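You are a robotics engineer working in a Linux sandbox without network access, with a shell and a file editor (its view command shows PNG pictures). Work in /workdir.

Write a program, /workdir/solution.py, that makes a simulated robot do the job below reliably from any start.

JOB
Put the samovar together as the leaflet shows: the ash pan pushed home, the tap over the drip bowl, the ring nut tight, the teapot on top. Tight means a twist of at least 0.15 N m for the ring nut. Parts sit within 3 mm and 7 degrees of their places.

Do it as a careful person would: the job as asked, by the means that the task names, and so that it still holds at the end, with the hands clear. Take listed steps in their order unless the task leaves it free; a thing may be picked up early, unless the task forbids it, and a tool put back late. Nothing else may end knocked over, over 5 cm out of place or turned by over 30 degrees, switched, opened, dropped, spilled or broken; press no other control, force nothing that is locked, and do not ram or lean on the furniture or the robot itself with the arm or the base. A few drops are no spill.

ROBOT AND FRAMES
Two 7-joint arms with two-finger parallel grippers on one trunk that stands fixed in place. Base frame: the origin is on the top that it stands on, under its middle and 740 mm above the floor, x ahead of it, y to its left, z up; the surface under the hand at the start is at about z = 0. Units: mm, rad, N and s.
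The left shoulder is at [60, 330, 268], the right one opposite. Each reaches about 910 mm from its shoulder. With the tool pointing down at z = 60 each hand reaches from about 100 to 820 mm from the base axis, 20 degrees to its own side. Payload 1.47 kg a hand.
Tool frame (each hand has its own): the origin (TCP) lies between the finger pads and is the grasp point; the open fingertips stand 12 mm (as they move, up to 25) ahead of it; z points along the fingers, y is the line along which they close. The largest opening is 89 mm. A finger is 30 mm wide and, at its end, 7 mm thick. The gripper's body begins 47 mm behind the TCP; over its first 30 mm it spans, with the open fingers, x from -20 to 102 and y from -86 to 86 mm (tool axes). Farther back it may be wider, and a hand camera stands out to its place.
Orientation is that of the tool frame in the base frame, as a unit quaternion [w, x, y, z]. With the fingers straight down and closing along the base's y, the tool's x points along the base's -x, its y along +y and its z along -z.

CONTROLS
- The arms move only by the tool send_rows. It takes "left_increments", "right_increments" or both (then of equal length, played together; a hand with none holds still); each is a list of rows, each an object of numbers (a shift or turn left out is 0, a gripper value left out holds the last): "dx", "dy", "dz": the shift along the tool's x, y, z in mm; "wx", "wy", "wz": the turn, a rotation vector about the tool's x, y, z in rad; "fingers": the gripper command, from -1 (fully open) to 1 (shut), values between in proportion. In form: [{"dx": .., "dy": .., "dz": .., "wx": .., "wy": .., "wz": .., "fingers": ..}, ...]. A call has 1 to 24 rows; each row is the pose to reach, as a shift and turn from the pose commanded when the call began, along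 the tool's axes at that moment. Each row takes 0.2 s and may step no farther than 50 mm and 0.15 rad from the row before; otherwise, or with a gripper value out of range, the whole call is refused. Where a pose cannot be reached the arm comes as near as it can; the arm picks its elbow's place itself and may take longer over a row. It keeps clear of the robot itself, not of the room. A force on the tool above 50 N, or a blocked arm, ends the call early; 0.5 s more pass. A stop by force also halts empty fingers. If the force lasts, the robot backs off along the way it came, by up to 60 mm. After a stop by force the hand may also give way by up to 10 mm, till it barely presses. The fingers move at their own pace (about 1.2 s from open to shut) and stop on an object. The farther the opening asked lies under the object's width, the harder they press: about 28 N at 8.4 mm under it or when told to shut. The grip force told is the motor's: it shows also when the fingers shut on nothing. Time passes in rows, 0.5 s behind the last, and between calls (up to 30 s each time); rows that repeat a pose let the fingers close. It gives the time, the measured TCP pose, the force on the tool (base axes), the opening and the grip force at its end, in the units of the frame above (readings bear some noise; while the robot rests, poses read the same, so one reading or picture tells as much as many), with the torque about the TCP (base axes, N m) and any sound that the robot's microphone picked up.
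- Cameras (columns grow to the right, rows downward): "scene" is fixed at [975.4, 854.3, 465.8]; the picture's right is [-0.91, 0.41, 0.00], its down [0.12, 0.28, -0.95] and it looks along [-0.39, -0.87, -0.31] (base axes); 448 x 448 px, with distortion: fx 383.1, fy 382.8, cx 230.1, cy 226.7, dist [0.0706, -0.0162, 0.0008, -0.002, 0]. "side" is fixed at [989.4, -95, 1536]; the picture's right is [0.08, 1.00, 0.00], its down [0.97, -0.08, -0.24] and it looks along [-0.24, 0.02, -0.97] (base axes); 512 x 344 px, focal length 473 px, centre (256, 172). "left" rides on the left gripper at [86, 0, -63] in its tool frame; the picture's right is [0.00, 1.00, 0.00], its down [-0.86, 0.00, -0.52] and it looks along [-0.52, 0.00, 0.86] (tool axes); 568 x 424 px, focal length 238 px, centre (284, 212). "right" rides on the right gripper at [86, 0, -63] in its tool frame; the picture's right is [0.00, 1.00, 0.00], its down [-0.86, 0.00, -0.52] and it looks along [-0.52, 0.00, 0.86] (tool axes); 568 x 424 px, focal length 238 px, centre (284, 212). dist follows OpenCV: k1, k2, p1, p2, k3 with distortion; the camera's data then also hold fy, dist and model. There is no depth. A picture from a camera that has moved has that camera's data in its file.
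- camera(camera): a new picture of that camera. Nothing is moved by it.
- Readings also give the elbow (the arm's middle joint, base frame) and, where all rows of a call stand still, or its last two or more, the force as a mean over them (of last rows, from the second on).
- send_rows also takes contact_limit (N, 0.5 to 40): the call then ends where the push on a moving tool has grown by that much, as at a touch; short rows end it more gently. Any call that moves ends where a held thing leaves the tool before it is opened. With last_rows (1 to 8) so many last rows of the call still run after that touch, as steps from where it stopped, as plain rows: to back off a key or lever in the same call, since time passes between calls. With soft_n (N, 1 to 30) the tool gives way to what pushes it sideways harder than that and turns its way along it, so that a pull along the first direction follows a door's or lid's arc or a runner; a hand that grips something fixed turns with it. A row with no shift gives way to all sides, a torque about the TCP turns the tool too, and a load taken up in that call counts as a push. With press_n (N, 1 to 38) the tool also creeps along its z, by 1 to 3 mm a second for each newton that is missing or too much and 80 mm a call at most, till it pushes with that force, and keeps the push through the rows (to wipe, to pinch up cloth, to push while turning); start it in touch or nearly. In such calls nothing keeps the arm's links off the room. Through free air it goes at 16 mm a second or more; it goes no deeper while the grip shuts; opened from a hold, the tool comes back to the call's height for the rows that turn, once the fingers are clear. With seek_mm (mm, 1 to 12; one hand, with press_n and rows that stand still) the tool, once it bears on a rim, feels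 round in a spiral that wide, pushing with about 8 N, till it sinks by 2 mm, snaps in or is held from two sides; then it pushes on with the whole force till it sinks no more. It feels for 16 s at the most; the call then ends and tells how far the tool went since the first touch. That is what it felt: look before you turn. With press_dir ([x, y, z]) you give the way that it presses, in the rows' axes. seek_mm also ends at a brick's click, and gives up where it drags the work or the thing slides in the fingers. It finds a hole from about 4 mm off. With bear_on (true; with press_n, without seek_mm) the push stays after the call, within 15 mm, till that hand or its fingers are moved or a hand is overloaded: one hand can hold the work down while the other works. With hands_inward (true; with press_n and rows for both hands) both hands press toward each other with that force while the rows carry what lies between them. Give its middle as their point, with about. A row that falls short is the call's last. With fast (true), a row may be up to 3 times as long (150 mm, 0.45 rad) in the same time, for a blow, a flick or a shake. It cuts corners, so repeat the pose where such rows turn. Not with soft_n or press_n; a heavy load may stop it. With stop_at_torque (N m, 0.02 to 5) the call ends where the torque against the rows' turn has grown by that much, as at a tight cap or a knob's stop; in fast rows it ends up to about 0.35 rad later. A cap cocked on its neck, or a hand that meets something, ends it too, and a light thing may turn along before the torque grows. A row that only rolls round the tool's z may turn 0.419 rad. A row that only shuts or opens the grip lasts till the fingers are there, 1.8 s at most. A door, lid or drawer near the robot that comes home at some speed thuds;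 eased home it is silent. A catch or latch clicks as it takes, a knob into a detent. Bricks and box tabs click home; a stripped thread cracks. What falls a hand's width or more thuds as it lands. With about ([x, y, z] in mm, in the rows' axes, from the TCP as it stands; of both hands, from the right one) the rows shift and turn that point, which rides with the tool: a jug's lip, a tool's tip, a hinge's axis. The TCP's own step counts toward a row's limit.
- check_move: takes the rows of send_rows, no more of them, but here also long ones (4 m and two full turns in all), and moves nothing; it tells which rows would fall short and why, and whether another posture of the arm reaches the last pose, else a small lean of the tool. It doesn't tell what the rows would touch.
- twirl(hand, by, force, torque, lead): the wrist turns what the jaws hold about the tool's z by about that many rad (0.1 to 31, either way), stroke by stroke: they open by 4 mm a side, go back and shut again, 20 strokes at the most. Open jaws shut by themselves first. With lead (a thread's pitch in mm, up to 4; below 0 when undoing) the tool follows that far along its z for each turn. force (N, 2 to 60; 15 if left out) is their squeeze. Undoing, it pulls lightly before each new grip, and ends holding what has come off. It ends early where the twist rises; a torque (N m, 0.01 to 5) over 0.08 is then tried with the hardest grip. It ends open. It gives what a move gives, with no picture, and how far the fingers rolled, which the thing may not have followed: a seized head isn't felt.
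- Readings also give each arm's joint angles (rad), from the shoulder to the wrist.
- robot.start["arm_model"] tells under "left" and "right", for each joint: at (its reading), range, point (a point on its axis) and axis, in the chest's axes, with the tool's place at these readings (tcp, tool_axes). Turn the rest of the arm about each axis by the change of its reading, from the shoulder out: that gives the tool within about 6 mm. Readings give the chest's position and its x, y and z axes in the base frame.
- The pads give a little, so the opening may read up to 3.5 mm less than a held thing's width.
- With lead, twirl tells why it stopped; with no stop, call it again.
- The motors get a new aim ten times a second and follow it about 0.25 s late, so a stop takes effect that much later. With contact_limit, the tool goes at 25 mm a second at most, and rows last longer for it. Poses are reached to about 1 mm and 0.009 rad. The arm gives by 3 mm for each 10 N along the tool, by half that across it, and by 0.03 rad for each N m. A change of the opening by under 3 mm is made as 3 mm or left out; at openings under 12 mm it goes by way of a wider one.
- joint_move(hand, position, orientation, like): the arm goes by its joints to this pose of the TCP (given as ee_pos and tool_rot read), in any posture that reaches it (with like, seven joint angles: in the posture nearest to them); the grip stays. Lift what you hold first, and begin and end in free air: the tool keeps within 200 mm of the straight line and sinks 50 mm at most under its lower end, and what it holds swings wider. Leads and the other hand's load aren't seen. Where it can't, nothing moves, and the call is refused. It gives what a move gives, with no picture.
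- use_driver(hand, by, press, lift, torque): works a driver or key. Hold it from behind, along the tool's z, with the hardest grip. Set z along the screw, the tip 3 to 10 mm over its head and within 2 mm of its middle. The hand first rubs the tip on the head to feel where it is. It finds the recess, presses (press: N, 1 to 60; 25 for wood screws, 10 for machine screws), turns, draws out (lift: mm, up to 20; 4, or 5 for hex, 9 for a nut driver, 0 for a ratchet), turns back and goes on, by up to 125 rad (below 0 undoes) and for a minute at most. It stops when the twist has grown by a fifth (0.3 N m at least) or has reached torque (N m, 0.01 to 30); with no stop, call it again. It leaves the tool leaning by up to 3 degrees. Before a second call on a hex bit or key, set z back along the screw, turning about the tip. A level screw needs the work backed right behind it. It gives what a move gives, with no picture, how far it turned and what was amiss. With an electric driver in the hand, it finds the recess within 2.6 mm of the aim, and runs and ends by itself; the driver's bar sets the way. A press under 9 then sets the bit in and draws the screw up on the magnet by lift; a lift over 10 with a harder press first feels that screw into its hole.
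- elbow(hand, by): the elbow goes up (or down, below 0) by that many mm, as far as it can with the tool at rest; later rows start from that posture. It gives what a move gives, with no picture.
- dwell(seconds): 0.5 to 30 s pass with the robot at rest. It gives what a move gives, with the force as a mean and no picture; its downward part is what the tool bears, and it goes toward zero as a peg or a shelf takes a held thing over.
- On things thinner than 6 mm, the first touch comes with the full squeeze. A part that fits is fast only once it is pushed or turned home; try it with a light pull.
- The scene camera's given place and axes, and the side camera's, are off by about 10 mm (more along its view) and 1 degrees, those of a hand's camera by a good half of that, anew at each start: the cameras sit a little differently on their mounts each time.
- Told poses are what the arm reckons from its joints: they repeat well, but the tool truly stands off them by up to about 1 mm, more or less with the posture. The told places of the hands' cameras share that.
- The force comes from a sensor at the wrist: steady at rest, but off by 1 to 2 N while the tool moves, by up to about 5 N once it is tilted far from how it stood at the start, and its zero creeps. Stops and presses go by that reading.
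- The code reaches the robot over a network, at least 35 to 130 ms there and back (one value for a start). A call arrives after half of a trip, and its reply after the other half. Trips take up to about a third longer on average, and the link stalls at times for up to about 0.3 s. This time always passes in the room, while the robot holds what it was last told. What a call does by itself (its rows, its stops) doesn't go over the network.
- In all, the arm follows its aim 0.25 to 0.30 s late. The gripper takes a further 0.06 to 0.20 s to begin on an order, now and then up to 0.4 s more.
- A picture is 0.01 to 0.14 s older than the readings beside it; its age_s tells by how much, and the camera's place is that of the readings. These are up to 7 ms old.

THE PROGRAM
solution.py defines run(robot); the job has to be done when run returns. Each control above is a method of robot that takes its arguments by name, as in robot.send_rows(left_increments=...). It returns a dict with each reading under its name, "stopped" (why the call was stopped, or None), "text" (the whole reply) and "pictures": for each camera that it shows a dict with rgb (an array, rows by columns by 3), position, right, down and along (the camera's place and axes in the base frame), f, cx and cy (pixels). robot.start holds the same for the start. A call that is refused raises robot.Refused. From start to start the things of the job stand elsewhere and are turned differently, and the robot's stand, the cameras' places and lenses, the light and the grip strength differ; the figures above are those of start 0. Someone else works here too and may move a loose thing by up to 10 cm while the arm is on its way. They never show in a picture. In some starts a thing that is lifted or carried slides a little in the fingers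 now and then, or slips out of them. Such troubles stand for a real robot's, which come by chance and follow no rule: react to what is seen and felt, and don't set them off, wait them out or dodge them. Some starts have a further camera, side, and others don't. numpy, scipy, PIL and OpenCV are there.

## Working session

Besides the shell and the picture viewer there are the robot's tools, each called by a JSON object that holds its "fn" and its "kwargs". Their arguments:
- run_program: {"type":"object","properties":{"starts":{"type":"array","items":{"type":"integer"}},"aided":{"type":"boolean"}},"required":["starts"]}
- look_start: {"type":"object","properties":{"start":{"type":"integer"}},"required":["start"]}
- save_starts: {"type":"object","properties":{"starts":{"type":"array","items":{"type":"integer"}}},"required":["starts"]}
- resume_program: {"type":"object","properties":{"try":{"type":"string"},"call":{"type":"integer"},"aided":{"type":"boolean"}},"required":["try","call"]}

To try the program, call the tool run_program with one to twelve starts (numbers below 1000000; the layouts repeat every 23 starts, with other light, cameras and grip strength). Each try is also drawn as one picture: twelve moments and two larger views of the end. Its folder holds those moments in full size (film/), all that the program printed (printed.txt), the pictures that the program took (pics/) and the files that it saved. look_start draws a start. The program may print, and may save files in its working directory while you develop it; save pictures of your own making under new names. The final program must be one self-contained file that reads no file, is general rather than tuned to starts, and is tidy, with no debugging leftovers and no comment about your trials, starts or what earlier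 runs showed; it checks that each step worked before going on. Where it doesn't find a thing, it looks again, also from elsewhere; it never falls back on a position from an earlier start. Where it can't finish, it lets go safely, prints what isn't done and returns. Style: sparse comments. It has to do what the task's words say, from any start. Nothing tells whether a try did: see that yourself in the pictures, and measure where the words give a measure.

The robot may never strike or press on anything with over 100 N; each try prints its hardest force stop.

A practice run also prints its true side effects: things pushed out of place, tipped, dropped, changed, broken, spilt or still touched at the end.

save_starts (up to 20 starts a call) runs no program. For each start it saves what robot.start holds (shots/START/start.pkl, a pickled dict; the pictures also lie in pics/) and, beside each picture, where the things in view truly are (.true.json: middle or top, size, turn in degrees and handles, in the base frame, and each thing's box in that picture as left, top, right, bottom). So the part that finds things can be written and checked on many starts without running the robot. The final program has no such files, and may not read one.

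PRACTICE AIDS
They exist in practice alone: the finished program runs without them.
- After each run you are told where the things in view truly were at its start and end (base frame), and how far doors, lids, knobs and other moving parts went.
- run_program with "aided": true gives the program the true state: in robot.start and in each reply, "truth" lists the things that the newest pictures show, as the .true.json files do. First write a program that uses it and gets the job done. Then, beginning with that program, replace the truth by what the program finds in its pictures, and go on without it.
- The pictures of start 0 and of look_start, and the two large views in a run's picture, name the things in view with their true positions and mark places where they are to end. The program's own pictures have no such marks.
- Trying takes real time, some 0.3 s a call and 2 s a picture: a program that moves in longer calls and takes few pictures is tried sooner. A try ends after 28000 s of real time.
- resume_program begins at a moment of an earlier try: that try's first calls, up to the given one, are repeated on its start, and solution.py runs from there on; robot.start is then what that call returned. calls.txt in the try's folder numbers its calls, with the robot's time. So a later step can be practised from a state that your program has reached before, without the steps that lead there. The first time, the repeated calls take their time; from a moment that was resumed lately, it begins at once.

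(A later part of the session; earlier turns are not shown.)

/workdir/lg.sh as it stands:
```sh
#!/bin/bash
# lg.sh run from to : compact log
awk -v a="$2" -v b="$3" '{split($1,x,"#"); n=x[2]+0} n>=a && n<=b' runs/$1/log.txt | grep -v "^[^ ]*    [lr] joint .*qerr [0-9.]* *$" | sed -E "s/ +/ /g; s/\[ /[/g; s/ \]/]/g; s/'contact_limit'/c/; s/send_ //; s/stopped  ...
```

View /workdir/v/a.png

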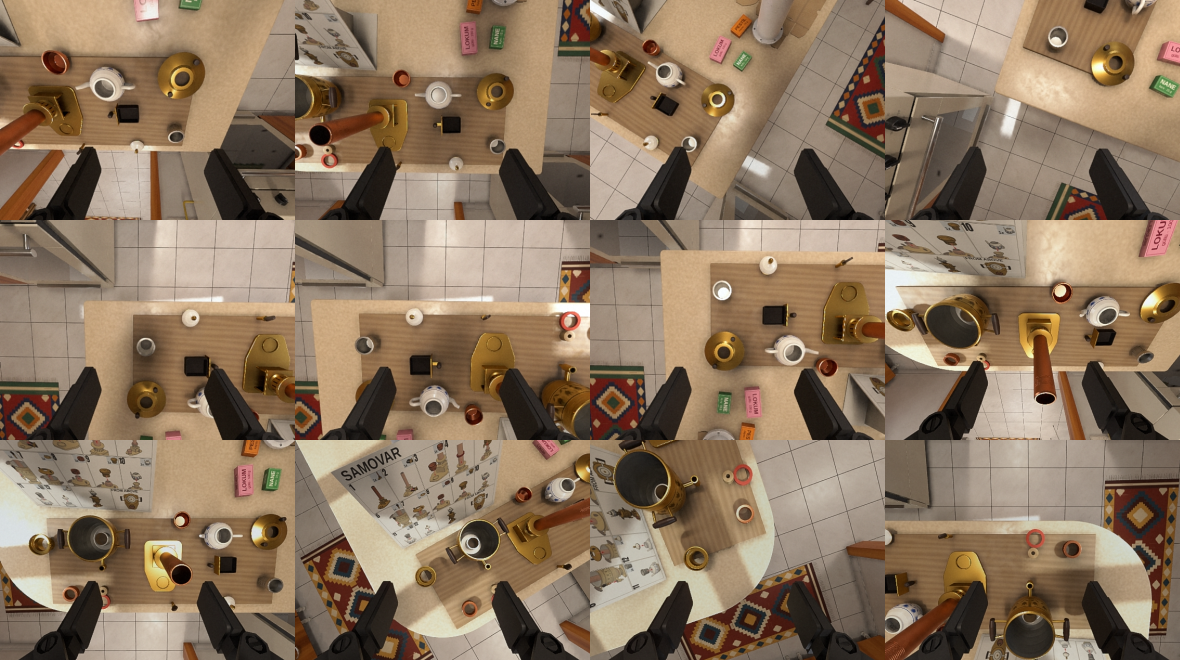

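{"fn": "run_program", "kwargs": {"starts": [1016,1027,1030], "aided": true}}

```text
start 1016: the program ran to its end; ended at 692 s after 407 calls; force stops 0; side effects: none; picture: runs/008_start1016/film.png
truly, at the start (base frame, mm): samovar base middle [543.0, -75.0, 140.0], turned 90.0 degrees; ash pan middle [535.0, 139.0, 29.0], turned -89.0 degrees; drip bowl middle [376.0, -15.0, 28.0], turned 86.0 degrees; sealing ring middle [681.0, -307.0, 16.0], turned 29.0 degrees; samovar tank middle [463.0, -290.0, 71.0], turned 90.0 degrees; tap key middle [688.0, -36.0, 38.0], turned -59.0 degrees; tank lid middle [416.0, 309.0, 27.0], turned -33.0 degrees; samovar crown middle [459.0, -503.0, 32.0], turned 62.0 degrees; small teapot middle [430.0, 111.0, 45.0], turned 90.0 degrees; tea infuser middle [602.0, 312.0, 35.0], turned 163.0 degrees; teapot lid middle [686.0, 176.0, 34.0], turned 117.0 degrees; ring nut middle [647.0, -423.0, 21.0], turned 168.0 degrees; turkish delight box middle [236.0, 210.0, 11.0], turned -174.0 degrees; samovar board middle [530.0, -75.0, 14.0], turned 90.0 degrees; dried mint box middle [230.0, 310.0, 9.0], turned 175.0 degrees; samovar leaflet middle [235.0, -322.0, 133.0], turned 87.0 degrees
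truly, at the end (base frame, mm): samovar base middle [542.0, -75.0, 140.0], turned 90.0 degrees; ash pan middle [501.0, -55.0, 37.0], turned 90.0 degrees; drip bowl middle [604.0, -74.0, 36.0], turned 58.0 degrees; sealing ring middle [681.0, -307.0, 16.0], turned 29.0 degrees; samovar tank middle [523.0, -74.0, 151.0], turned 91.0 degrees; tap key middle [600.0, -73.0, 141.0], turned -89.0 degrees; tank lid middle [500.0, -74.0, 219.0], turned -90.0 degrees; samovar crown middle [501.0, -74.0, 272.0], turned 102.0 degrees; small teapot middle [502.0, -72.0, 317.0], turned 123.0 degrees; tea infuser middle [502.0, -74.0, 337.0], turned 139.0 degrees; teapot lid middle [502.0, -74.0, 376.0], turned 96.0 degrees; ring nut middle [500.0, -75.0, 243.0], turned -138.0 degrees
truly, parts that move: big cooker oven dial turns from 0 (shut) to 260 (open) degrees: 0 at the start, 0 to 0 on the way, 0 at the end
sealing ring the fingers met something at the sealing ring
sealing ring the fingers met something at the sealing ring
sealing ring the fingers met something at the sealing ring
crown the crown has moved
crown the crown is not where it was
teapot the teapot has shifted in the fingers

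start 1027: the program ran to its end; ended at 665 s after 390 calls; force stops 0; side effects: none; picture: runs/008_start1027/film.png
truly, at the start (base frame, mm): samovar base middle [549.0, -171.0, 140.0], turned 90.0 degrees; ash pan middle [587.0, 20.0, 29.0], turned 16.0 degrees; drip bowl middle [688.0, 69.0, 28.0], turned -86.0 degrees; sealing ring middle [623.0, -298.0, 16.0], turned -63.0 degrees; samovar tank middle [469.0, -386.0, 71.0], turned 90.0 degrees; tap key middle [656.0, -418.0, 38.0], turned -136.0 degrees; tank lid middle [444.0, 230.0, 27.0], turned -133.0 degrees; samovar crown middle [528.0, -556.0, 32.0], turned 90.0 degrees; small teapot middle [425.0, -12.0, 45.0], turned 178.0 degrees; tea infuser middle [587.0, 170.0, 35.0], turned 85.0 degrees; teapot lid middle [693.0, 186.0, 34.0], turned 102.0 degrees; ring nut middle [682.0, -572.0, 21.0], turned 122.0 degrees; samovar leaflet middle [231.0, -420.0, 133.0], turned 86.0 degrees; turkish delight box middle [236.0, 110.0, 11.0], turned -174.0 degrees; samovar board middle [536.0, -171.0, 14.0], turned 90.0 degrees; dried mint box middle [230.0, 210.0, 9.0], turned 175.0 degrees
truly, at the end (base frame, mm): samovar base middle [548.0, -171.0, 140.0], turned 90.0 degrees; ash pan middle [506.0, -151.0, 37.0], turned 89.0 degrees; drip bowl middle [610.0, -171.0, 36.0], turned 37.0 degrees; sealing ring middle [623.0, -299.0, 16.0], turned -63.0 degrees; samovar tank middle [529.0, -170.0, 151.0], turned 91.0 degrees; tap key middle [606.0, -169.0, 141.0], turned -93.0 degrees; tank lid middle [506.0, -170.0, 219.0], turned -89.0 degrees; samovar crown middle [506.0, -172.0, 272.0], turned 140.0 degrees; small teapot middle [505.0, -171.0, 317.0], turned 105.0 degrees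; tea infuser middle [505.0, -172.0, 337.0], turned 62.0 degrees; teapot lid middle [506.0, -171.0, 375.0], turned 164.0 degrees; ring nut middle [506.0, -171.0, 243.0], turned 166.0 degrees; samovar leaflet middle [231.0, -420.0, 133.0], turned 86.0 degrees
truly, parts that move: big cooker oven dial turns from 0 (shut) to 260 (open) degrees: 0 at the start, 0 to 0 on the way, 0 at the end
ash pan the teapot has shifted in the fingers
sealing ring no clear way for the arm
sealing ring the sealing ring is not where it was
sealing ring no clear way for the arm

start 1030: the program ran to its end; ended at 876 s after 516 calls; force stops 0; side effects: none; picture: runs/008_start1030/film.png
truly, at the start (base frame, mm): samovar base middle [697.0, -205.0, 140.0], turned -1.0 degrees; ash pan middle [595.0, 36.0, 29.0], turned 90.0 degrees; drip bowl middle [731.0, 254.0, 28.0], turned -130.0 degrees; sealing ring middle [421.0, -117.0, 16.0], turned 11.0 degrees; samovar tank middle [513.0, -340.0, 71.0], turned 90.0 degrees; tap key middle [640.0, -374.0, 38.0], turned 94.0 degrees; tank lid middle [490.0, 230.0, 27.0], turned 90.0 degrees; samovar crown middle [525.0, -551.0, 32.0], turned 133.0 degrees; small teapot middle [489.0, 20.0, 45.0], turned 93.0 degrees; tea infuser middle [676.0, -10.0, 35.0], turned -92.0 degrees; teapot lid middle [707.0, 164.0, 34.0], turned 9.0 degrees; ring nut middle [741.0, -370.0, 21.0], turned 38.0 degrees; turkish delight box middle [286.0, 160.0, 11.0], turned -174.0 degrees; samovar leaflet middle [263.0, -353.0, 133.0], turned 90.0 degrees; dried mint box middle [280.0, 260.0, 9.0], turned 175.0 degrees; fruit leather pack middle [155.0, 180.0, 9.0], turned 172.0 degrees
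truly, at the end (base frame, mm): samovar base middle [612.0, -154.0, 140.0], turned 59.0 degrees; ash pan middle [585.0, -116.0, 37.0], turned 59.0 degrees; drip bowl middle [665.0, -185.0, 36.0], turned -97.0 degrees; sealing ring middle [576.0, -131.0, 96.0], turned 109.0 degrees; samovar tank middle [594.0, -143.0, 159.0], turned 61.0 degrees; tap key middle [662.0, -180.0, 149.0], turned 61.0 degrees; tank lid middle [575.0, -132.0, 227.0], turned 62.0 degrees; samovar crown middle [575.0, -133.0, 272.0], turned 176.0 degrees; small teapot middle [576.0, -134.0, 317.0], turned 103.0 degrees; tea infuser middle [576.0, -135.0, 337.0], turned -96.0 degrees; teapot lid middle [576.0, -134.0, 375.0], turned -107.0 degrees; ring nut middle [575.0, -132.0, 243.0], turned 43.0 degrees
sealing ring the sealing ring has shifted in the fingers
sealing ring the sealing ring is not where it was
sealing ring the sealing ring has shifted in the fingers
infuser the infuser slipped out
```

```bash
cd /workdir; grep -n -E "^[0-9]+s#[0-9]+ (mount|tighten|SETBACK|set_|REL|  REFUSED)" runs/008_start1030/log.txt | sed -E 's/\(real.*//; s/^[0-9]+://' | cut -c1-150; grep -h TEXT runs/008_start1030/log.txt | cut -c1-900
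```

```text
34s#28 mount [3.4 1.6 8.3]
34s#28 mount [4.2 0.1 3.9]
34s#28 mount ash pan 
34s#28 set_aside samovar base 
57s#41 set_down right 
72s#52 set_aside infuser 
99s#66 set_down left 
165s#109 mount drip bowl 
165s#109 set_aside drip bowl 
189s#123 set_down left 
250s#167 mount sealing ring 
274s#183 SETBACK take the sealing ring has shifted in the fingers
274s#183 set_down left 
279s#186 SETBACK set_down the sealing ring has shifted in the fingers
283s#189 mount sealing ring 
286s#191   REFUSED joint_move it found no way there; nothing moved {'hand': 'left', 'position': [310.19999999999357, 459.9999999999964, 517.8999999999
315s#210 SETBACK inspect the sealing ring is not where it was
315s#210 mount sealing ring 
362s#239 SETBACK insert the sealing ring has shifted in the fingers
362s#239 set_down left 
366s#242 SETBACK set_down the sealing ring has shifted in the fingers
372s#245 mount samovar tank 
438s#280 mount tap key 
479s#309 mount tank lid 
526s#338 mount ring nut 
568s#367 tighten ring nut right 
667s#377 mount crown 
706s#405 mount teapot 
743s#434 mount infuser 
779s#454 SETBACK take the infuser slipped out
779s#454 mount infuser 
827s#484 mount teapot lid 
876s#516 REL ash pan [-0.  2.  8.] yaw 0.0 tilt 0
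876s#516 REL drip bowl [104.1   0.7   8. ] yaw -156.0 tilt 0
876s#516 REL sealing ring [-0.   1.2 80. ] yaw 50.0 tilt 0
876s#516 REL samovar tank [-1.9 -0.7 88. ] yaw 2.0 tilt 0
876s#516 REL tap key [ 98.6   3.2 111. ] yaw 2.0 tilt 1
876s#516 REL tank lid [ -0.3  -0.2 200. ] yaw 3.0 tilt 0
876s#516 REL ring nut [ -0.3  -0.2 222. ] yaw -16.0 tilt 0
876s#516 REL crown [  0.2  -1.1 240. ] yaw 117.0 tilt 0
876s#516 REL teapot [  1.5  -1.4 272. ] yaw 44.0 tilt 0
876s#516 REL infuser [  2.1  -2.3 302. ] yaw -155.0 tilt 0
876s#516 REL teapot lid [  1.5  -1.4 341.5] yaw -166.0 tilt 0
617s#371     TEXT time_s: 616.9 | left_ee_pos: [310.9, 459.7, 517.6] | left_tool_rot: [-0.001, 1.0, -0.001, 0.0] | left_force: [0.3, 0.4, 0.0] | left_mean force: [0.4, 0.32, -0.02] | left_wrist_torque: [-0.05, 0.04, -0.02] | left_width: 70.5 | left_grasp_force: 0.1 | left_joint angles: [-0.49, -0.436, 0.009, 1.593, 0.003, 1.983, -0.483] | left_elbow: [-6.9, 294.0, 556.0] | right_ee_pos: [575.5, -131.7, 263.2] | right_tool_rot: [0.004, -0.401, 0.916, -0.004] | right_force: [-0.7, -0.9, -0.2] | right_mean force: [-0.56, -0.81, -0.25] | right_wrist_torque: [0.14, -0.11, 0.0] | right_width: 68.8 | right_grasp_force: 0.1 | right_joint angles: [0.504, 0.255, -0.155, 1.625, 0.033, 1.255, 2.662] | right_elbow: [173.1, -276.9, 538.1] | chest position: [0.
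662s#372     TEXT time_s: 662.4 | left_ee_pos: [310.9, 459.7, 517.6] | left_tool_rot: [-0.001, 1.0, -0.001, 0.0] | left_force: [0.5, 0.0, -0.2] | left_mean force: [0.37, 0.21, -0.11] | left_wrist_torque: [0.01, 0.07, -0.01] | left_width: 70.5 | left_grasp_force: 0.1 | left_joint angles: [-0.49, -0.436, 0.009, 1.593, 0.003, 1.983, -0.483] | left_elbow: [-6.9, 294.0, 556.0] | right_ee_pos: [575.2, -132.3, 260.6] | right_tool_rot: [0.004, 0.881, 0.473, 0.004] | right_force: [-1.1, -0.6, -0.5] | right_mean force: [-1.0, -0.54, -0.49] | right_wrist_torque: [0.09, -0.16, 0.0] | right_width: 68.0 | right_grasp_force: 0.2 | right_joint angles: [0.192, 0.257, 0.204, 1.634, -0.061, 1.248, -0.578] | right_elbow: [180.1, -295.9, 538.1] | chest position: [0.2
```

```bash
cd /workdir; ./lg.sh 008_start1030 245 404 150 | grep -v " joint " | cut -c1-150; grep -A3 twirl runs/008_start1030/calls.txt | head
```

```text
372s#245 l [-0.1 0. -45.] at [589.9 19.5 112.6] F [0.1 1. 1.5] w 70.5 0.1 
372s#245 mount tank 
372s#245 fetch tank 
379s#247 inspect tank right 
384s#251 fit tank [68, 69] m=0.55 [491.1 -339.5 11.1] err [1.2 0.5 -0.8] tilt 0.4/0 yaw 0.0
384s#251 fit tank [68, 69] m=0.55 [490.6 -339.5 11.2] err [1.1 0.5 -0.8] tilt 0.1/0 yaw 0.0
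390s#253 r [0 0 0] at [571. -356.2 177.8] F [-0.5 -0.9 0.2] w 25.2 0.1 
390s#254 fit tank [68, 69, 70] m=0.53 [490.7 -339.9 11.1] err [1.1 0.4 -0.9] tilt 0.3/0 yaw 0.1
390s#254 fit tank [68, 69, 70] m=0.53 [490.6 -339.8 11.3] err [1.1 0.3 -0.7] tilt 0.1/0 yaw -0.0
390s#254 fit tank [70] m=0.56 [490.3 -339.8 11.8] err [0.9 -0.2 -0.2] tilt 0.3/0 yaw -0.2
390s#254 take tank right 
392s#255 r [-0.1 0.1 34.8] {c: 8} at [558.6 -334.5 152.8] F [-0.6 -1. 0.1] w 24.8 0.0 
395s#256 r [-0.5 0.2 34.6] {c: 6} at [546.6 -313.6 127.8] F [-0.7 -1. 0.2] w 24.8 0.1 
397s#257 r [0 0 0] at [547.5 -313.8 127.3] F [-0.4 0.2 0.2] w 8.5 28.0 
398s#258 r [10.6 0. -10.6] at [547.6 -313.9 143.5] F [-0.6 -1. -6.] w 8.5 27.4 
400s#259 r [31.8 0.1 -31.8] at [547.2 -314.4 188.] F [-0.8 -1.3 -6.] w 8.5 27.4 
400s#260 fit tank [71] m=0.62 [489.2 -342.9 74.5] err [0.4 -1.1 -0.2] tilt 1.7/2 yaw -1.1
400s#260 insert right 
406s#263 r [0.1 0.1 0.2] at [638.2 -137.7 405.1] F [-0.6 -0.8 -6.] w 8.1 27.9 
406s#264 fit tank [72] m=0.58 [576.4 -131.4 289.1] err [-0.1 -0.5 -1.2] tilt 1.1/1 yaw -1.6
406s#264 sight [2.7 1.9 -0.] yaw -0.0 err [4.1 1.7 -0.1] tilt 0.2/0 yaw -0.1
407s#265 r [-6.9 1.7 11.3] at [639.2 -134.6 392.1] F [-0.4 -0.9 -6.] w 8.1 27.5 
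407s#266 fit tank [73] m=0.58 [577.6 -129.3 275.3] err [0. 0.2 -1.8] tilt 0.6/1 yaw -1.3
407s#266 sight [1.9 3. -0.] yaw -0.0 err [3.2 2.8 -0.1] tilt 0.2/0 yaw -0.1
409s#267 r [-3.1 0.2 4.4] {c: 5} at [640.1 -134. 387.] F [-0.3 -0.8 -5.8] w 8.1 27.7 
414s#268 r [-118.9 -6.5 126.1] {c: 6} at [638.6 -134. 280.2] F [-3.8 -1.9 -7.] w 8.1 27.5 STOP12 the force on the tool cha 
417s#269 r [75.1 5.4 -79.3] at [641.6 -133.6 391.8] F [-0.6 -0.6 -6.2] w 8.1 27.9 
417s#270 fit tank [74] m=0.60 [581.4 -128.6 274.2] err [-0. 0.2 -1.6] tilt 0.7/1 yaw -1.3
417s#270 sight [-1.2 0.2 0.] yaw 0.0 err [0.1 -0. -0.1] tilt 0.2/0 yaw 0.9
418s#271 r [-5.7 -5.1 1.2] {c: 5} at [636.7 -136.9 387.] F [-0.5 -0.5 -6.3] w 8.1 28.0 
426s#272 r [-119.7 -5.5 125.] {c: 6} at [636.8 -137.3 216.1] F [0.6 -0.2 -2.2] w 8.1 27.9 
428s#273 r [0 0 0] at [637. -137.3 216.1] F [-0.6 -0.8 0.1] w 19.6 0.1 
429s#274 r [0.1 0.1 -25.] at [635.8 -154.5 232.7] F [-0.5 -0.8 -0.3] w 19.6 0.0 
431s#275 r [0.1 0.1 -45.] at [634.9 -186. 265.1] F [-0.6 -0.6 -0.1] w 19.6 0.0 
438s#280 fit tank [75, 76] m=0.56 [575. -131.5 99.7] err [2. -0.3 -0.6] tilt 0.6/0 yaw 0.4
438s#280 mount tap key 
438s#280 fetch tap key 
438s#280 inspect tap key right 
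442s#284 fit tap key [77, 78] m=0.57 [640.9 -374.5 12.2] err [0.7 -0.7 0.2] tilt 0.7/0 yaw -1.2
442s#284 fit tap key [77, 78] m=0.56 [640.6 -374.8 12.1] err [0.6 -0.8 0.1] tilt 0.0/0 yaw -1.2
450s#287 r [0 0 0] at [639.8 -374.6 145.3] F [-0.3 -0.9 -0.4] w 27.6 0.0 
450s#288 fit tap key [77, 78, 79] m=0.61 [640.8 -374.6 12.3] err [0.6 -0.7 0.2] tilt 0.5/0 yaw -0.9
450s#288 fit tap key [77, 78, 79] m=0.61 [640.6 -374.7 12.1] err [0.5 -0.7 0.1] tilt 0.0/0 yaw -0.9
450s#288 fit tap key [79] m=0.66 [640.6 -374.6 12.2] err [0.5 -0.6 0.2] tilt 0.2/0 yaw -0.8
450s#288 take tap key right 
453s#289 r [0. -0.3 34.4] {c: 8} at [640.3 -374.6 111.2] F [-0.2 -0.8 -0.1] w 27.6 0.1 
455s#290 r [0.1 -0.1 35.4] {c: 6} at [641. -374.7 75.5] F [-0.3 -1.1 -0.3] w 27.6 0.1 
457s#291 r [0 0 0] at [641. -374.7 75.5] F [-0.3 -0.9 -0.5] w 6.0 27.0 
458s#292 r [-0.1 -0. -15.] at [640.8 -374.5 90.7] F [-0.3 -0.4 -0.8] w 6.0 27.1 
460s#293 r [-0.2 -0.1 -45.] at [640.4 -374.8 135.6] F [-0.2 -0.7 -0.5] w 6.0 27.4 
460s#294 fit tap key [80] m=0.74 [640.9 -375.3 72.7] err [0.8 -0.6 0.7] tilt 1.6/0 yaw -1.0
460s#294 insert right 
464s#297 r [-0.2 -0.3 -0.6] at [662.4 -180.6 233.] F [-0.4 -0.7 -0.6] w 6.0 27.2 
464s#298 fit tap key [81] m=0.63 [663.6 -178.2 168.5] err [0.1 -0.3 -0.6] tilt 2.6/2 yaw -0.6
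464s#298 sight [-0.7 -0.8 0.1] yaw -0.6 err [1.6 -0.5 -0.5] tilt 0.6/0 yaw -0.2
466s#299 r [0.2 0.5 13.1] at [661.9 -180.8 219.6] F [-0.2 -0.9 -0.6] w 6.0 27.2 
466s#300 fit tap key [82] m=0.53 [662.5 -181.2 154.8] err [0.2 0.1 -1.2] tilt 1.0/1 yaw -0.4
466s#300 sight [-0.4 -0.9 0.1] yaw -0.4 err [1.8 -0.8 -0.5] tilt 0.6/0 yaw -0.0
468s#301 r [-0.3 -0.8 5.5] {c: 5} at [662.4 -181.4 214.] F [0.1 -0.8 -0.5] w 6.0 26.9 
469s#302 r [-0.9 -0.7 20.1] {c: 3.5} at [663.4 -180.6 193.7] F [-0.4 -0.8 -0.3] w 6.0 26.8 
470s#303 r [0 0 0] at [663.4 -180.7 193.8] F [-0.4 -0.9 -0.2] w 16.0 0.0 
472s#304 r [0. 0. -25.] at [664.1 -179.9 219.2] F [-0.5 -0.6 -0.2] w 16.0 0.0 
473s#305 r [0.1 0.1 -45.] at [664.7 -180.7 263.4] F [-0.4 -0.9 -0.3] w 16.0 0.1 
479s#309 fit tap key [83, 84] m=0.54 [665.4 -175.9 120.3] err [1.9 1.5 -2.9] tilt 6.6/1 yaw -1.7
479s#309 mount tank lid 
479s#309 fetch tank lid 
479s#309 inspect tank lid right 
489s#314 fit tank lid [85, 86] m=0.68 [490.8 229.6 11.9] err [0.8 -0.4 -0.1] tilt 0.2/0 yaw -0.0
489s#314 fit tank lid [85, 86] m=0.68 [490.8 229.6 11.9] err [0.8 -0.4 -0.1] tilt 0.0/0 yaw -0.1
495s#316 r [0 0 0] at [470.7 177.6 126.8] F [-0.4 -0.4 -0.4] w 27.9 0.0 
495s#317 fit tank lid [85, 86, 87] m=0.68 [490.7 229.7 12.2] err [0.7 -0.3 0.2] tilt 0.2/0 yaw -0.0
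495s#317 fit tank lid [85, 86, 87] m=0.68 [490.7 229.7 12.2] err [0.7 -0.3 0.2] tilt 0.0/0 yaw 0.0
495s#317 fit tank lid [87] m=0.69 [490.7 229.7 12.5] err [0.7 -0.2 0.5] tilt 0.1/0 yaw -0.0
495s#317 take tank lid right 
498s#318 r [-0.1 -0.5 34.6] {c: 8} at [480. 177.6 93.3] F [-0.5 -0.4 -0.1] w 27.9 0.1 
500s#319 r [-0.3 -0. 35.] {c: 6} at [488. 177.8 59.8] F [-0.5 -0.7 -0.1] w 27.9 0.0 
502s#320 r [0 0 0] at [487.9 177.8 59.7] F [-0.8 -0.1 -0.3] w 14.8 28.0 
503s#321 r [3.9 -0.1 -14.5] at [487.9 177.8 74.5] F [-0.5 -0.4 -1.9] w 14.8 28.0 
505s#322 r [11.6 -0.2 -43.5] at [488.1 178.4 119.5] F [-0.6 -0.4 -1.9] w 14.8 28.2 
505s#323 fit tank lid [88] m=0.59 [491.4 230.5 71.7] err [1.4 -0.5 0.7] tilt 0.2/0 yaw -0.5
505s#323 insert right 
510s#326 r [0.4 0.4 0.] at [549.1 -177.3 332.6] F [-0.5 -0.5 -1.9] w 14.8 27.9 
510s#327 fit tank lid [89] m=0.62 [576.4 -133.3 284.4] err [1.4 -0.4 0.4] tilt 0.4/0 yaw -0.8
510s#327 sight [0.5 -0.7 0.] yaw -0.1 err [2.5 -1. -0.5] tilt 0.6/0 yaw 0.3
512s#328 r [-3.8 -0.2 13.3] at [548.7 -177.7 318.6] F [-0.5 -0.7 -1.6] w 14.8 27.4 
512s#329 fit tank lid [90] m=0.61 [576.1 -133.4 270.6] err [1.1 -0.5 0.6] tilt 0.4/0 yaw -0.9
512s#329 sight [0.2 -0.4 -0.] yaw -0.1 err [2.1 -0.7 -0.6] tilt 0.6/0 yaw 0.3
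514s#330 r [-1.9 -0.6 5.8] {c: 5} at [548.8 -175.8 312.4] F [-0.6 -0.4 -1.7] w 14.8 27.9 
517s#331 r [-13.7 0.5 53.3] {c: 6} at [548.8 -177.4 260.1] F [-1.5 -0.8 2.3] w 14.8 27.8 
518s#332 r [0 0 0] at [548.7 -177.4 260.1] F [-0.6 -0.4 -0.1] w 24.1 0.2 
520s#333 r [0. 0.1 -25.] at [542.8 -174.7 281.4] F [-0.5 -0.6 -0.2] w 24.4 0.1 
522s#334 r [0. -0.1 -45.] at [532.8 -168.3 325.2] F [-0.5 -0.8 -0.3] w 24.1 0.0 
526s#338 fit tank lid [91, 92] m=0.69 [575.7 -132.7 212.] err [0.8 0.3 0.] tilt 0.2/0 yaw -0.9
526s#338 mount ring nut 
526s#338 fetch ring nut 
526s#338 inspect ring nut right 
533s#343 fit ring nut [93, 94] m=0.73 [741.6 -370.7 10.7] err [0.5 -0.7 -1.3] tilt 0.6/0
533s#343 fit ring nut [93, 94] m=0.72 [741.5 -370.8 11.] err [0.5 -0.8 -1.] tilt 0.0/0
539s#345 r [0 0 0] at [741.6 -370.4 108.5] F [-0.6 -0.4 -0.4] w 77.2 0.0 
539s#346 fit ring nut [93, 94, 95] m=0.72 [741.4 -370.7 11.] err [0.3 -0.7 -1.] tilt 0.4/0
539s#346 fit ring nut [93, 94, 95] m=0.72 [741.4 -370.7 11.1] err [0.4 -0.7 -0.9] tilt 0.0/0
539s#346 fit ring nut [95] m=0.79 [741. -370.5 10.8] err [-0. -0.4 -1.2] tilt 0.2/0
539s#346 take ring nut right 
542s#347 r [-0.4 0.1 35.5] {c: 8} at [741.5 -370.7 72.3] F [-0.7 -1. -0.4] w 77.2 0.1 
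544s#348 r [-0.2 -0.1 34.5] {c: 6} at [741.3 -371.3 38.4] F [-0.6 -0.5 -0.6] w 77.2 0.1 
546s#349 r [0 0 0] at [741.3 -371.1 38.6] F [-0.7 -0.3 -0.3] w 54.9 25.4 
547s#350 r [0.1 0.1 -15.] at [741. -370.4 53.3] F [-0.7 -0.8 -1.8] w 54.9 25.4 
549s#351 r [0.2 0.2 -45.] at [741. -371.1 98.8] F [-0.8 -0.6 -1.9] w 54.9 25.5 
549s#352 fit ring nut [96] m=0.75 [741.1 -371.3 71.6] err [0.2 -0.3 -0.4] tilt 0.4/0
549s#352 insert right 
554s#355 r [0.1 0.1 0.] at [576.1 -132.5 316.7] F [-0.8 -0.6 -1.6] w 54.9 24.8 
554s#356 fit ring nut [97] m=0.68 [576.8 -132.7 289.8] err [1.8 0.2 -0.2] tilt 0.5/0
554s#356 sight [0.1 0.3 0.2] yaw -0.2 err [1.4 -0.2 0.1] tilt 0.2/0 yaw 0.7
556s#357 r [-0.1 -0.7 13.8] at [576.9 -131.8 303.4] F [-0.6 -0.5 -1.5] w 54.9 25.5 
556s#358 fit ring nut [98] m=0.65 [577.6 -132.5 276.9] err [1.6 -0.5 -0.1] tilt 0.4/0
556s#358 sight [0.3 -0. 0.] yaw -0.2 err [1.5 -0.5 -0.] tilt 0.2/0 yaw 0.7
558s#359 r [-0.7 -0.2 7.] {c: 5} at [575.7 -131.2 296.8] F [-0.8 -0.6 -1.4] w 54.9 25.2 
560s#360 r [0.4 0.9 39.4] {c: 6} at [575.5 -131.9 266.8] F [-0.3 -0.1 -0.2] w 54.3 23.6 STOP4 the force on the tool cha 
562s#361 r [0 0 0] at [576.4 -132.8 266.6] F [-0.7 -0.6 -0.2] w 65.7 0.1 
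563s#362 r [0. -0.1 -25.] at [575.6 -131.9 292.1] F [-0.9 -0.6 -0.5] w 65.7 0.1 
565s#363 r [0. -0.2 -45.] at [575.6 -131.8 337.2] F [-0.5 -0.9 -0.5] w 65.7 0.1 
568s#367 fit ring nut [99, 100] m=0.75 [575.8 -132.2 239.6] err [0.9 -0.3 -0.4] tilt 0.5/0
568s#367 tighten ring nut right 
572s#369 r [0 0 0] at [576.2 -132.6 337.6] F [-0.8 -0.7 -0.5] w 65.7 0.2 
575s#370 r [0.2 0.3 70.3] {c: 6} at [576.2 -132.2 266.7] F [-0.8 -1. -0.3] w 65.7 0.1 
617s#371 r twirl {'by': 12, 'force': 20, 'torque': 0.25, 'lead': 3} at [575.5 -131.7 263.2] F [-0.7 -0.9 -0.2] w 68.8 0.1 
617s#371 TEXT time_s: 616.9 | left_ee_pos: [310.9, 459.7, 517.6] | left_tool_rot: [-0.001, 1.0, -0.001, 0.0] | left_force: [0.3, 0.4, 0.0] | left_mean
662s#372 r twirl {'by': 12, 'force': 20, 'torque': 0.25, 'lead': 3} at [575.2 -132.3 260.6] F [-1.1 -0.6 -0.5] w 68.0 0.2 the twist at the wrist rose 
662s#372 TEXT time_s: 662.4 | left_ee_pos: [310.9, 459.7, 517.6] | left_tool_rot: [-0.001, 1.0, -0.001, 0.0] | left_force: [0.5, 0.0, -0.2] | left_mea
664s#373 r [0. 0. -70.] at [574. -131.6 330.6] F [-1. -0.5 -0.5] w 68.0 0.0 
667s#377 fit ring nut [101, 102] m=0.75 [575.8 -131.8 233.1] err [0.8 0.1 -0.9] tilt 0.7/0
667s#377 mount crown 
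667s#377 fetch crown 
667s#377 inspect crown right 
673s#381 fit crown [103, 104] m=0.73 [525.8 -551.6 11.] err [0.8 -0.5 -1.] tilt 0.3/0
673s#381 fit crown [103, 104] m=0.73 [525.8 -551.4 11.1] err [0.8 -0.4 -0.9] tilt 0.1/0
678s#383 r [0 0 0] at [526.1 -550.9 121.8] F [-0.8 -0.6 -0.5] w 88.8 0.1 
678s#384 fit crown [103, 104, 105] m=0.71 [525.6 -551.6 11.3] err [0.6 -0.5 -0.7] tilt 0.4/0
678s#384 fit crown [103, 104, 105] m=0.70 [525.7 -551.5 11.4] err [0.7 -0.4 -0.6] tilt 0.1/0
678s#384 fit crown [105] m=0.73 [524.7 -551.3 10.8] err [-0. -0.3 -1.2] tilt 0.7/0
678s#384 take crown right 
681s#385 r [-0.2 0.3 34.6] {c: 8} at [525.6 -551.4 87.8] F [-0.9 -0.8 -0.4] w 88.8 0.1 
683s#386 r [0. -0. 35.6] {c: 6} at [525.4 -551.6 52.4] F [-1. -0.2 -0.3] w 88.8 0.1 
686s#387 r [0 0 0] at [525.5 -551.4 52.4] F [-0.9 -0.4 0.2] w 74.0 27.2 
687s#388 r [0. 0.1 -15.] at [524.9 -551.1 66.8] F [-0.5 -0.2 -1.4] w 74.0 27.3 
689s#389 r [0.1 0.2 -45.] at [525.6 -551.4 111.8] F [-0.6 -0.6 -1.1] w 74.0 27.4 
689s#390 fit crown [106] m=0.62 [525.7 -551.2 70.9] err [0.8 -0.2 -0.1] tilt 0.2/0
689s#390 insert right 
693s#393 r [-0.3 0.4 1.] at [576.1 -132.6 329.7] F [-0.7 -0.2 -1.1] w 74.0 27.8 
693s#394 fit crown [107] m=0.56 [576.1 -132.8 289.] err [1. 0.2 -0.] tilt 0.3/0
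693s#394 sight [-0.1 0.3 0.] yaw -0.3 err [1.2 -0.1 -0.1] tilt 0.2/0 yaw 0.6
695s#395 r [0.5 -0.6 13.1] at [576.8 -132.3 317.7] F [-0.9 -0.1 -0.6] w 74.0 26.6 
695s#396 fit crown [108] m=0.57 [576.7 -132.3 277.] err [0.8 -0.3 -0.] tilt 0.2/0
695s#396 sight [-0. 0.3 -0.] yaw -0.3 err [1.2 -0.1 -0.1] tilt 0.2/0 yaw 0.6
696s#397 r [-0.4 -0.2 7.1] {c: 5} at [577. -131.8 309.8] F [-0.8 -0.3 -1.2] w 74.0 26.8 
698s#398 r [-0.6 0.2 20.3] {c: 6} at [576.6 -132.3 292.2] F [0.3 0.3 2.5] w 74.0 27.1 
699s#399 r [0 0 0] at [576.1 -132.4 289.4] F [-0.7 -0.4 0.] w 86.1 0.2 
701s#400 r [-0. -0.1 -25.] at [575.9 -132.5 314.4] F [-0.9 -0.4 0.1] w 86.1 0.0 
702s#401 r [-0. -0.1 -45.] at [575.4 -131.9 358.7] F [-0.6 -0.3 -0.1] w 86.1 0.1 
370 616.9 s twirl
371 662.4 s twirl
372 664.0 s send_rows
373 665.2 s joint_move
374 665.3 s camera
```

```bash
cd /workdir; ./lg.sh 008_start1030 405 434 150 | grep -v " joint "; ./lg.sh 008_start1030 445 460 190 | grep -v " joint "; echo; ./lg.sh 008_start1030 167 245 150 | grep -v " joint " | head -70
```

```text
706s#405 fit crown [109, 110] m=0.68 [576.2 -132.9 251.2] err [1.2 0.2 -0.8] tilt 0.3/0
706s#405 mount teapot 
706s#405 fetch teapot 
706s#405 inspect teapot right 
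712s#410 fit teapot [111, 112] m=0.62 [489.1 19.3 10.3] err [0.2 -0.9 -1.7] tilt 0.4/0 yaw -0.0
712s#410 fit teapot [111, 112] m=0.62 [489.3 19. 10.7] err [0.3 -1. -1.3] tilt 0.0/0 yaw 0.0
716s#412 r [0 0 0] at [486. 85.1 130.] F [-0.7 -0.3 0.] w 29.2 0.1 
716s#413 fit teapot [111, 112, 113] m=0.63 [489.2 19.2 11.1] err [0.3 -1. -0.9] tilt 0.2/0 yaw 0.0
716s#413 fit teapot [111, 112, 113] m=0.62 [489.3 19. 11.2] err [0.3 -1. -0.8] tilt 0.0/0 yaw 0.1
716s#413 fit teapot [113] m=0.73 [489.3 18.9 11.5] err [0.2 -1.1 -0.5] tilt 0.2/0 yaw -0.1
716s#413 take teapot right 
719s#414 r [0.3 -0.3 33.7] {c: 8} at [486.1 85. 96.2] F [-1. -0.6 0.1] w 29.2 0.0 
721s#415 r [-0. -0.4 35.1] {c: 6} at [485.5 85.3 61.8] F [-1. -0.3 0.] w 29.2 0.0 
723s#416 r [0 0 0] at [485.5 85.3 61.8] F [-0.5 0.1 0.1] w 8.8 28.1 
724s#417 r [-0. 0.1 -15.] at [485.5 85. 76.2] F [-1. -0.3 -2.3] w 8.8 27.1 
726s#418 r [-0. 0.2 -45.] at [485.3 85.2 121.3] F [-1. -0.2 -2.2] w 8.8 28.1 
726s#419 fit teapot [114] m=0.44 [488.8 18.2 69.9] err [-0.6 -1.1 -1.1] tilt 1.4/0 yaw -0.7
726s#419 insert right 
731s#422 r [-0.4 0.8 -0.1] at [559.7 -69.6 365.9] F [-0.9 -0.3 -1.9] w 8.8 27.7 
731s#423 fit teapot [115] m=0.38 [577. -132.6 313.9] err [-0.5 -0.2 -0.1] tilt 1.2/2 yaw 0.2
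731s#423 sight [-0.8 -0.1 0.] yaw 0.1 err [0.4 0. -0.8] tilt 0.3/0
733s#424 r [-1.1 0.2 13.6] at [559.9 -70.3 352.] F [-0.8 -0.1 -2.] w 8.8 28.0 
733s#425 fit teapot [116] m=0.33 [574.8 -130.9 298.4] err [-0.5 0. -0.6] tilt 3.7/3 yaw 2.0
733s#425 sight [-0.8 -0.2 0.] yaw 0.1 err [0.4 -0. -0.8] tilt 0.3/0
734s#426 r [0.7 2.1 9.3] {c: 5} at [560.8 -68.4 343.6] F [-1.1 -0.3 -1.7] w 8.8 27.3 
736s#427 r [-0.5 0.6 12.7] {c: 6} at [561.8 -68.9 332.8] F [-1.1 0.1 2.7] w 8.8 28.0 
737s#428 r [0 0 0] at [561.8 -69.1 332.9] F [-0.8 -0.4 0.1] w 18.5 0.0 
739s#429 r [0.2 -0.1 -25.] at [561.3 -68.8 355.3] F [-0.8 -0.4 0.5] w 18.5 0.1 
740s#430 r [-0. -0. -45.] at [562.1 -68. 400.6] F [-1. -0.2 0.] w 18.5 0.0 
743s#434 fit teapot [117, 118] m=0.63 [576.3 -134.9 284.2] err [0.8 -0.8 0.2] tilt 0.8/0 yaw -0.2
743s#434 mount infuser 
743s#434 fetch infuser 
743s#434 inspect infuser right 
763s#445 r [0.4 -0.1 34.4] {c: 8} at [590.9 137.4 107.9] F [-0.7 -0.2 0.4] w 76.4 0.0 
765s#446 r [-0.7 0.6 35.4] {c: 6} at [596.8 142.9 74.] F [-0.9 -0.3 0.5] w 76.4 0.0 
767s#447 r [0 0 0] at [596.7 142.8 73.9] F [-0.7 -0.1 0.7] w 53.2 27.1 
769s#448 r [3.9 -0. -14.5] at [597. 142.8 88.5] F [-0.9 -0.2 0.1] w 44.5 0.4 STOP5 the held thing left the t 
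771s#449 r [11.8 -0. -43.4] at [596.6 142.7 133.4] F [-0.8 -0.3 0.2] w 44.5 0.1 
779s#454 TRUTH infuser {'name': 'tea infuser', 'centre': [601.0, 141.0, 35.0], 'size': [54.0, 54.0, 46.0], 'yaw': -90.0, 'tilt': 0, 'foot_top_z': [12.0, 58.0]}
779s#454 SETBACK take the infuser slipped out
779s#454 mount infuser 
779s#454 fetch infuser 
783s#455 inspect infuser right 
791s#460 fit infuser [124, 125] m=0.64 [601.5 140.7 11.] err [0.4 -0.2 -1.] tilt 0.3/0
791s#460 fit infuser [124, 125] m=0.64 [601.3 140.8 11.2] err [0.3 -0.2 -0.8] tilt 0.0/0

250s#167 fit drip bowl [49, 50] m=0.68 [666.1 -184.8 20.] err [-0.1 -0.1 0.] tilt 1.4/0
250s#167 mount sealing ring 
250s#167 fetch sealing ring 
254s#168 inspect sealing ring left 
261s#174 fit sealing ring [51, 52] m=0.78 [421. -116.8 12.3] err [-0.1 0.2 0.3] tilt 0.6/0
261s#174 fit sealing ring [51, 52] m=0.77 [421. -116.8 12.2] err [-0. 0.2 0.2] tilt 0.0/0
265s#176 l [0 0 0] at [398.5 -68.3 88.3] F [0.1 1.5 0.1] w 82.4 0.0 
265s#177 fit sealing ring [51, 52, 53] m=0.80 [421. -116.8 12.2] err [-0.1 0.2 0.2] tilt 0.7/0
265s#177 fit sealing ring [51, 52, 53] m=0.79 [420.9 -116.8 12.2] err [-0.1 0.2 0.2] tilt 0.0/0
265s#177 fit sealing ring [53] m=0.81 [420.9 -116.7 12.1] err [-0.1 0.3 0.1] tilt 0.2/0
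265s#177 take sealing ring left 
267s#178 l [0.7 0.5 36.1] {c: 8} at [408.9 -92.4 63.] F [0.2 1.1 0.3] w 82.4 0.1 
270s#179 l [0.1 -0.9 33.6] {c: 6} at [419.8 -114.1 39.8] F [-0.2 1.4 0.1] w 82.4 0.0 
271s#180 l [0 0 0] at [419.6 -114. 40.1] F [0.2 1.2 0.4] w 58.4 0.1 
273s#181 l [10.6 -0. -10.6] at [419.1 -114.1 54.7] F [0. 1.5 0.] w 58.4 0.0 
274s#182 l [31.7 -0.1 -31.9] at [419.4 -113.6 99.9] F [0.2 1.2 -0.1] w 58.4 0.1 
274s#183 fit sealing ring [54] m=0.21 [421.3 -117.5 69.7] err [0.1 0.7 57.5] tilt 18.1/0
274s#183 SETBACK take the sealing ring has shifted in the fingers
274s#183 set_down left 
279s#186 fit sealing ring [55] m=0.05 [634.4 46. 34.1] err [213.5 163. 22.1] tilt 0.6/0
279s#186 SETBACK set_down the sealing ring has shifted in the fingers
280s#187 l [0 0 0] at [632.5 44.1 61.7] F [-0.1 0.8 1.3] w 70.5 0.1 
282s#188 l [-0. 0. -25.] at [617.5 34.2 79.5] F [-0.1 0.8 1.5] w 70.5 0.0 
283s#189 l [-0. 0.1 -45.] at [590. 19. 112.1] F [-0.2 0.8 1.4] w 70.5 0.1 
283s#189 mount sealing ring 
283s#189 fetch sealing ring 
286s#191 REFUSED joint_move it found no way there; nothing moved {'hand': 'left', 'position': [310.19999999999357, 459.9999999999964, 517.899999999992
288s#192 l [65.1 -63.7 14.3] at [607.5 101.7 297.1] F [-0.1 0.8 1.5] w 70.5 0.1 
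290s#193 l [50.5 -70.4 10.8] at [607.6 182.7 331.9] F [-0.5 0.4 1.6] w 70.5 0.0 
291s#194 l [31.8 -71.8 8.] at [592.6 254.7 359.7] F [-0.2 -0.1 1.2] w 70.5 0.1 
293s#195 l [17.1 -72. 2.8] at [567.4 318.4 387.9] F [0.1 0.2 1.1] w 70.5 0.2 
294s#196 l [-0.3 -68. -1.4] at [531.5 370.9 411.5] F [0. 0.3 1.3] w 70.5 0.1 
295s#197 l [-14.5 -60.5 -7.1] at [489.7 412.1 434.9] F [-0.1 0.3 0.9] w 70.5 0.1 
296s#198 l [-26.8 -49.1 -11.4] at [445.5 440.2 457.2] F [0.1 0.3 0.7] w 70.5 0.0 
298s#199 l [-36.9 -36.2 -14.6] at [399.2 457.6 478.1] F [-0.2 0.5 0.6] w 70.5 0.1 
299s#200 l [-42.8 -20. -17.2] at [354. 464.5 498.6] F [0.2 0.5 0.6] w 70.5 0.0 
300s#201 l [-44.4 -2.6 -18.3] at [309.8 459.6 517.7] F [0.3 0.8 0.5] w 70.5 0.0 
300s#201 inspect sealing ring right 
306s#206 fit sealing ring [56, 57] m=0.02 [638. 47. 37.3] err [217.1 164.2 25.3] tilt 3.1/0
315s#210 TRUTH sealing ring {'name': 'sealing ring', 'centre': [421.0, -117.0, 16.0], 'size': [60.0, 60.0, 8.0], 'yaw': 11.0, 'tilt': 0, 'foot_top_z':
315s#210 SETBACK inspect the sealing ring is not where it was
315s#210 mount sealing ring 
315s#210 fetch sealing ring 
315s#210 inspect sealing ring left 
325s#216 fit sealing ring [59, 60] m=0.74 [421.5 -116.7 12.7] err [0.4 0.2 0.7] tilt 0.9/0
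325s#216 fit sealing ring [59, 60] m=0.74 [421.4 -116.8 12.5] err [0.4 0.2 0.5] tilt 0.0/0
329s#218 l [0 0 0] at [401.9 -67.1 89.6] F [0.5 1.2 0.2] w 82.4 0.1 
329s#219 fit sealing ring [59, 60, 61] m=0.74 [421.3 -116.6 12.5] err [0.2 0.3 0.5] tilt 1.4/0
329s#219 fit sealing ring [59, 60, 61] m=0.74 [421.3 -116.7 12.4] err [0.3 0.3 0.4] tilt 0.0/0
329s#219 fit sealing ring [61] m=0.82 [421. -116.6 12.] err [-0. 0.4 0.] tilt 0.1/0
329s#219 take sealing ring left 
331s#220 l [-0.1 0.1 36.5] {c: 8} at [410.6 -90.8 63.7] F [0.2 1.1 0.1] w 82.4 0.0 
333s#221 l [0.2 -0.6 34.5] {c: 6} at [419.9 -113.9 39.4] F [0.2 1.2 0.] w 82.4 0.2 
335s#222 l [0 0 0] at [419.8 -113.9 39.4] F [0.1 1.2 0.1] w 58.8 0.7 
336s#223 l [10.6 0.1 -10.6] at [420. -114.4 54.7] F [0.3 1.2 0.] w 58.8 1.3 
338s#224 l [31.9 0.2 -31.7] at [420.2 -113.7 99.8] F [0.5 0.9 -0.4] w 58.8 0.8 
338s#225 fit sealing ring [62] m=0.78 [421.5 -116.5 72.6] err [-0.5 0.5 0.6] tilt 1.2/0
338s#225 insert left 
344s#228 l [-0.6 -0.6 -0.4] at [572.5 -135.3 317.2] F [0. 0.9 1.2] w 58.8 1.1 
344s#229 fit sealing ring [63] m=0.77 [575.9 -133.1 289.9] err [-0. 1. -0.1] tilt 1.3/1
344s#229 sight [-0.4 -0.1 -0.] yaw 0.0 err [0.9 -0.3 -0.1] tilt 0.2/0 yaw -0.1
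346s#230 l [-10.6 -0.3 9.4] at [571.4 -134.6 302.4] F [0. 0.8 1.3] w 58.8 1.1 
346s#231 fit sealing ring [64] m=0.78 [575.7 -132.1 275.6] err [-0.4 0.9 0.6] tilt 0.8/2
346s#231 sight [-0.9 0.4 -0.1] yaw 0.0 err [0.4 0.2 -0.2] tilt 0.2/0 yaw -0.1
347s#232 l [-4.4 0.3 3.8] {c: 5} at [571.7 -135.7 296.5] F [0. 0.9 1.4] w 58.8 0.9 
352s#233 l [-67. -2.8 63.7] {c: 6} at [571. -135.1 213.6] F [-0.1 0.7 1.1] w 58.8 0.7 STOP11 the force on the tool cha 
354s#234 l [63.6 0.8 -58.6] at [571.3 -134.1 300.6] F [-0.1 1.1 1.2] w 58.8 0.5 
354s#235 fit sealing ring [65] m=0.80 [575.8 -131.5 273.4] err [-0.4 0.4 0.4] tilt 3.0/5
354s#235 sight [-0.5 0.4 -0.1] yaw 0.0 err [0.8 0.2 -0.2] tilt 0.2/0 yaw -0.1
356s#236 l [-1.8 1. 3.] {c: 5} at [573.1 -134.4 296.8] F [0. 1.2 1.] w 58.8 0.8 
```

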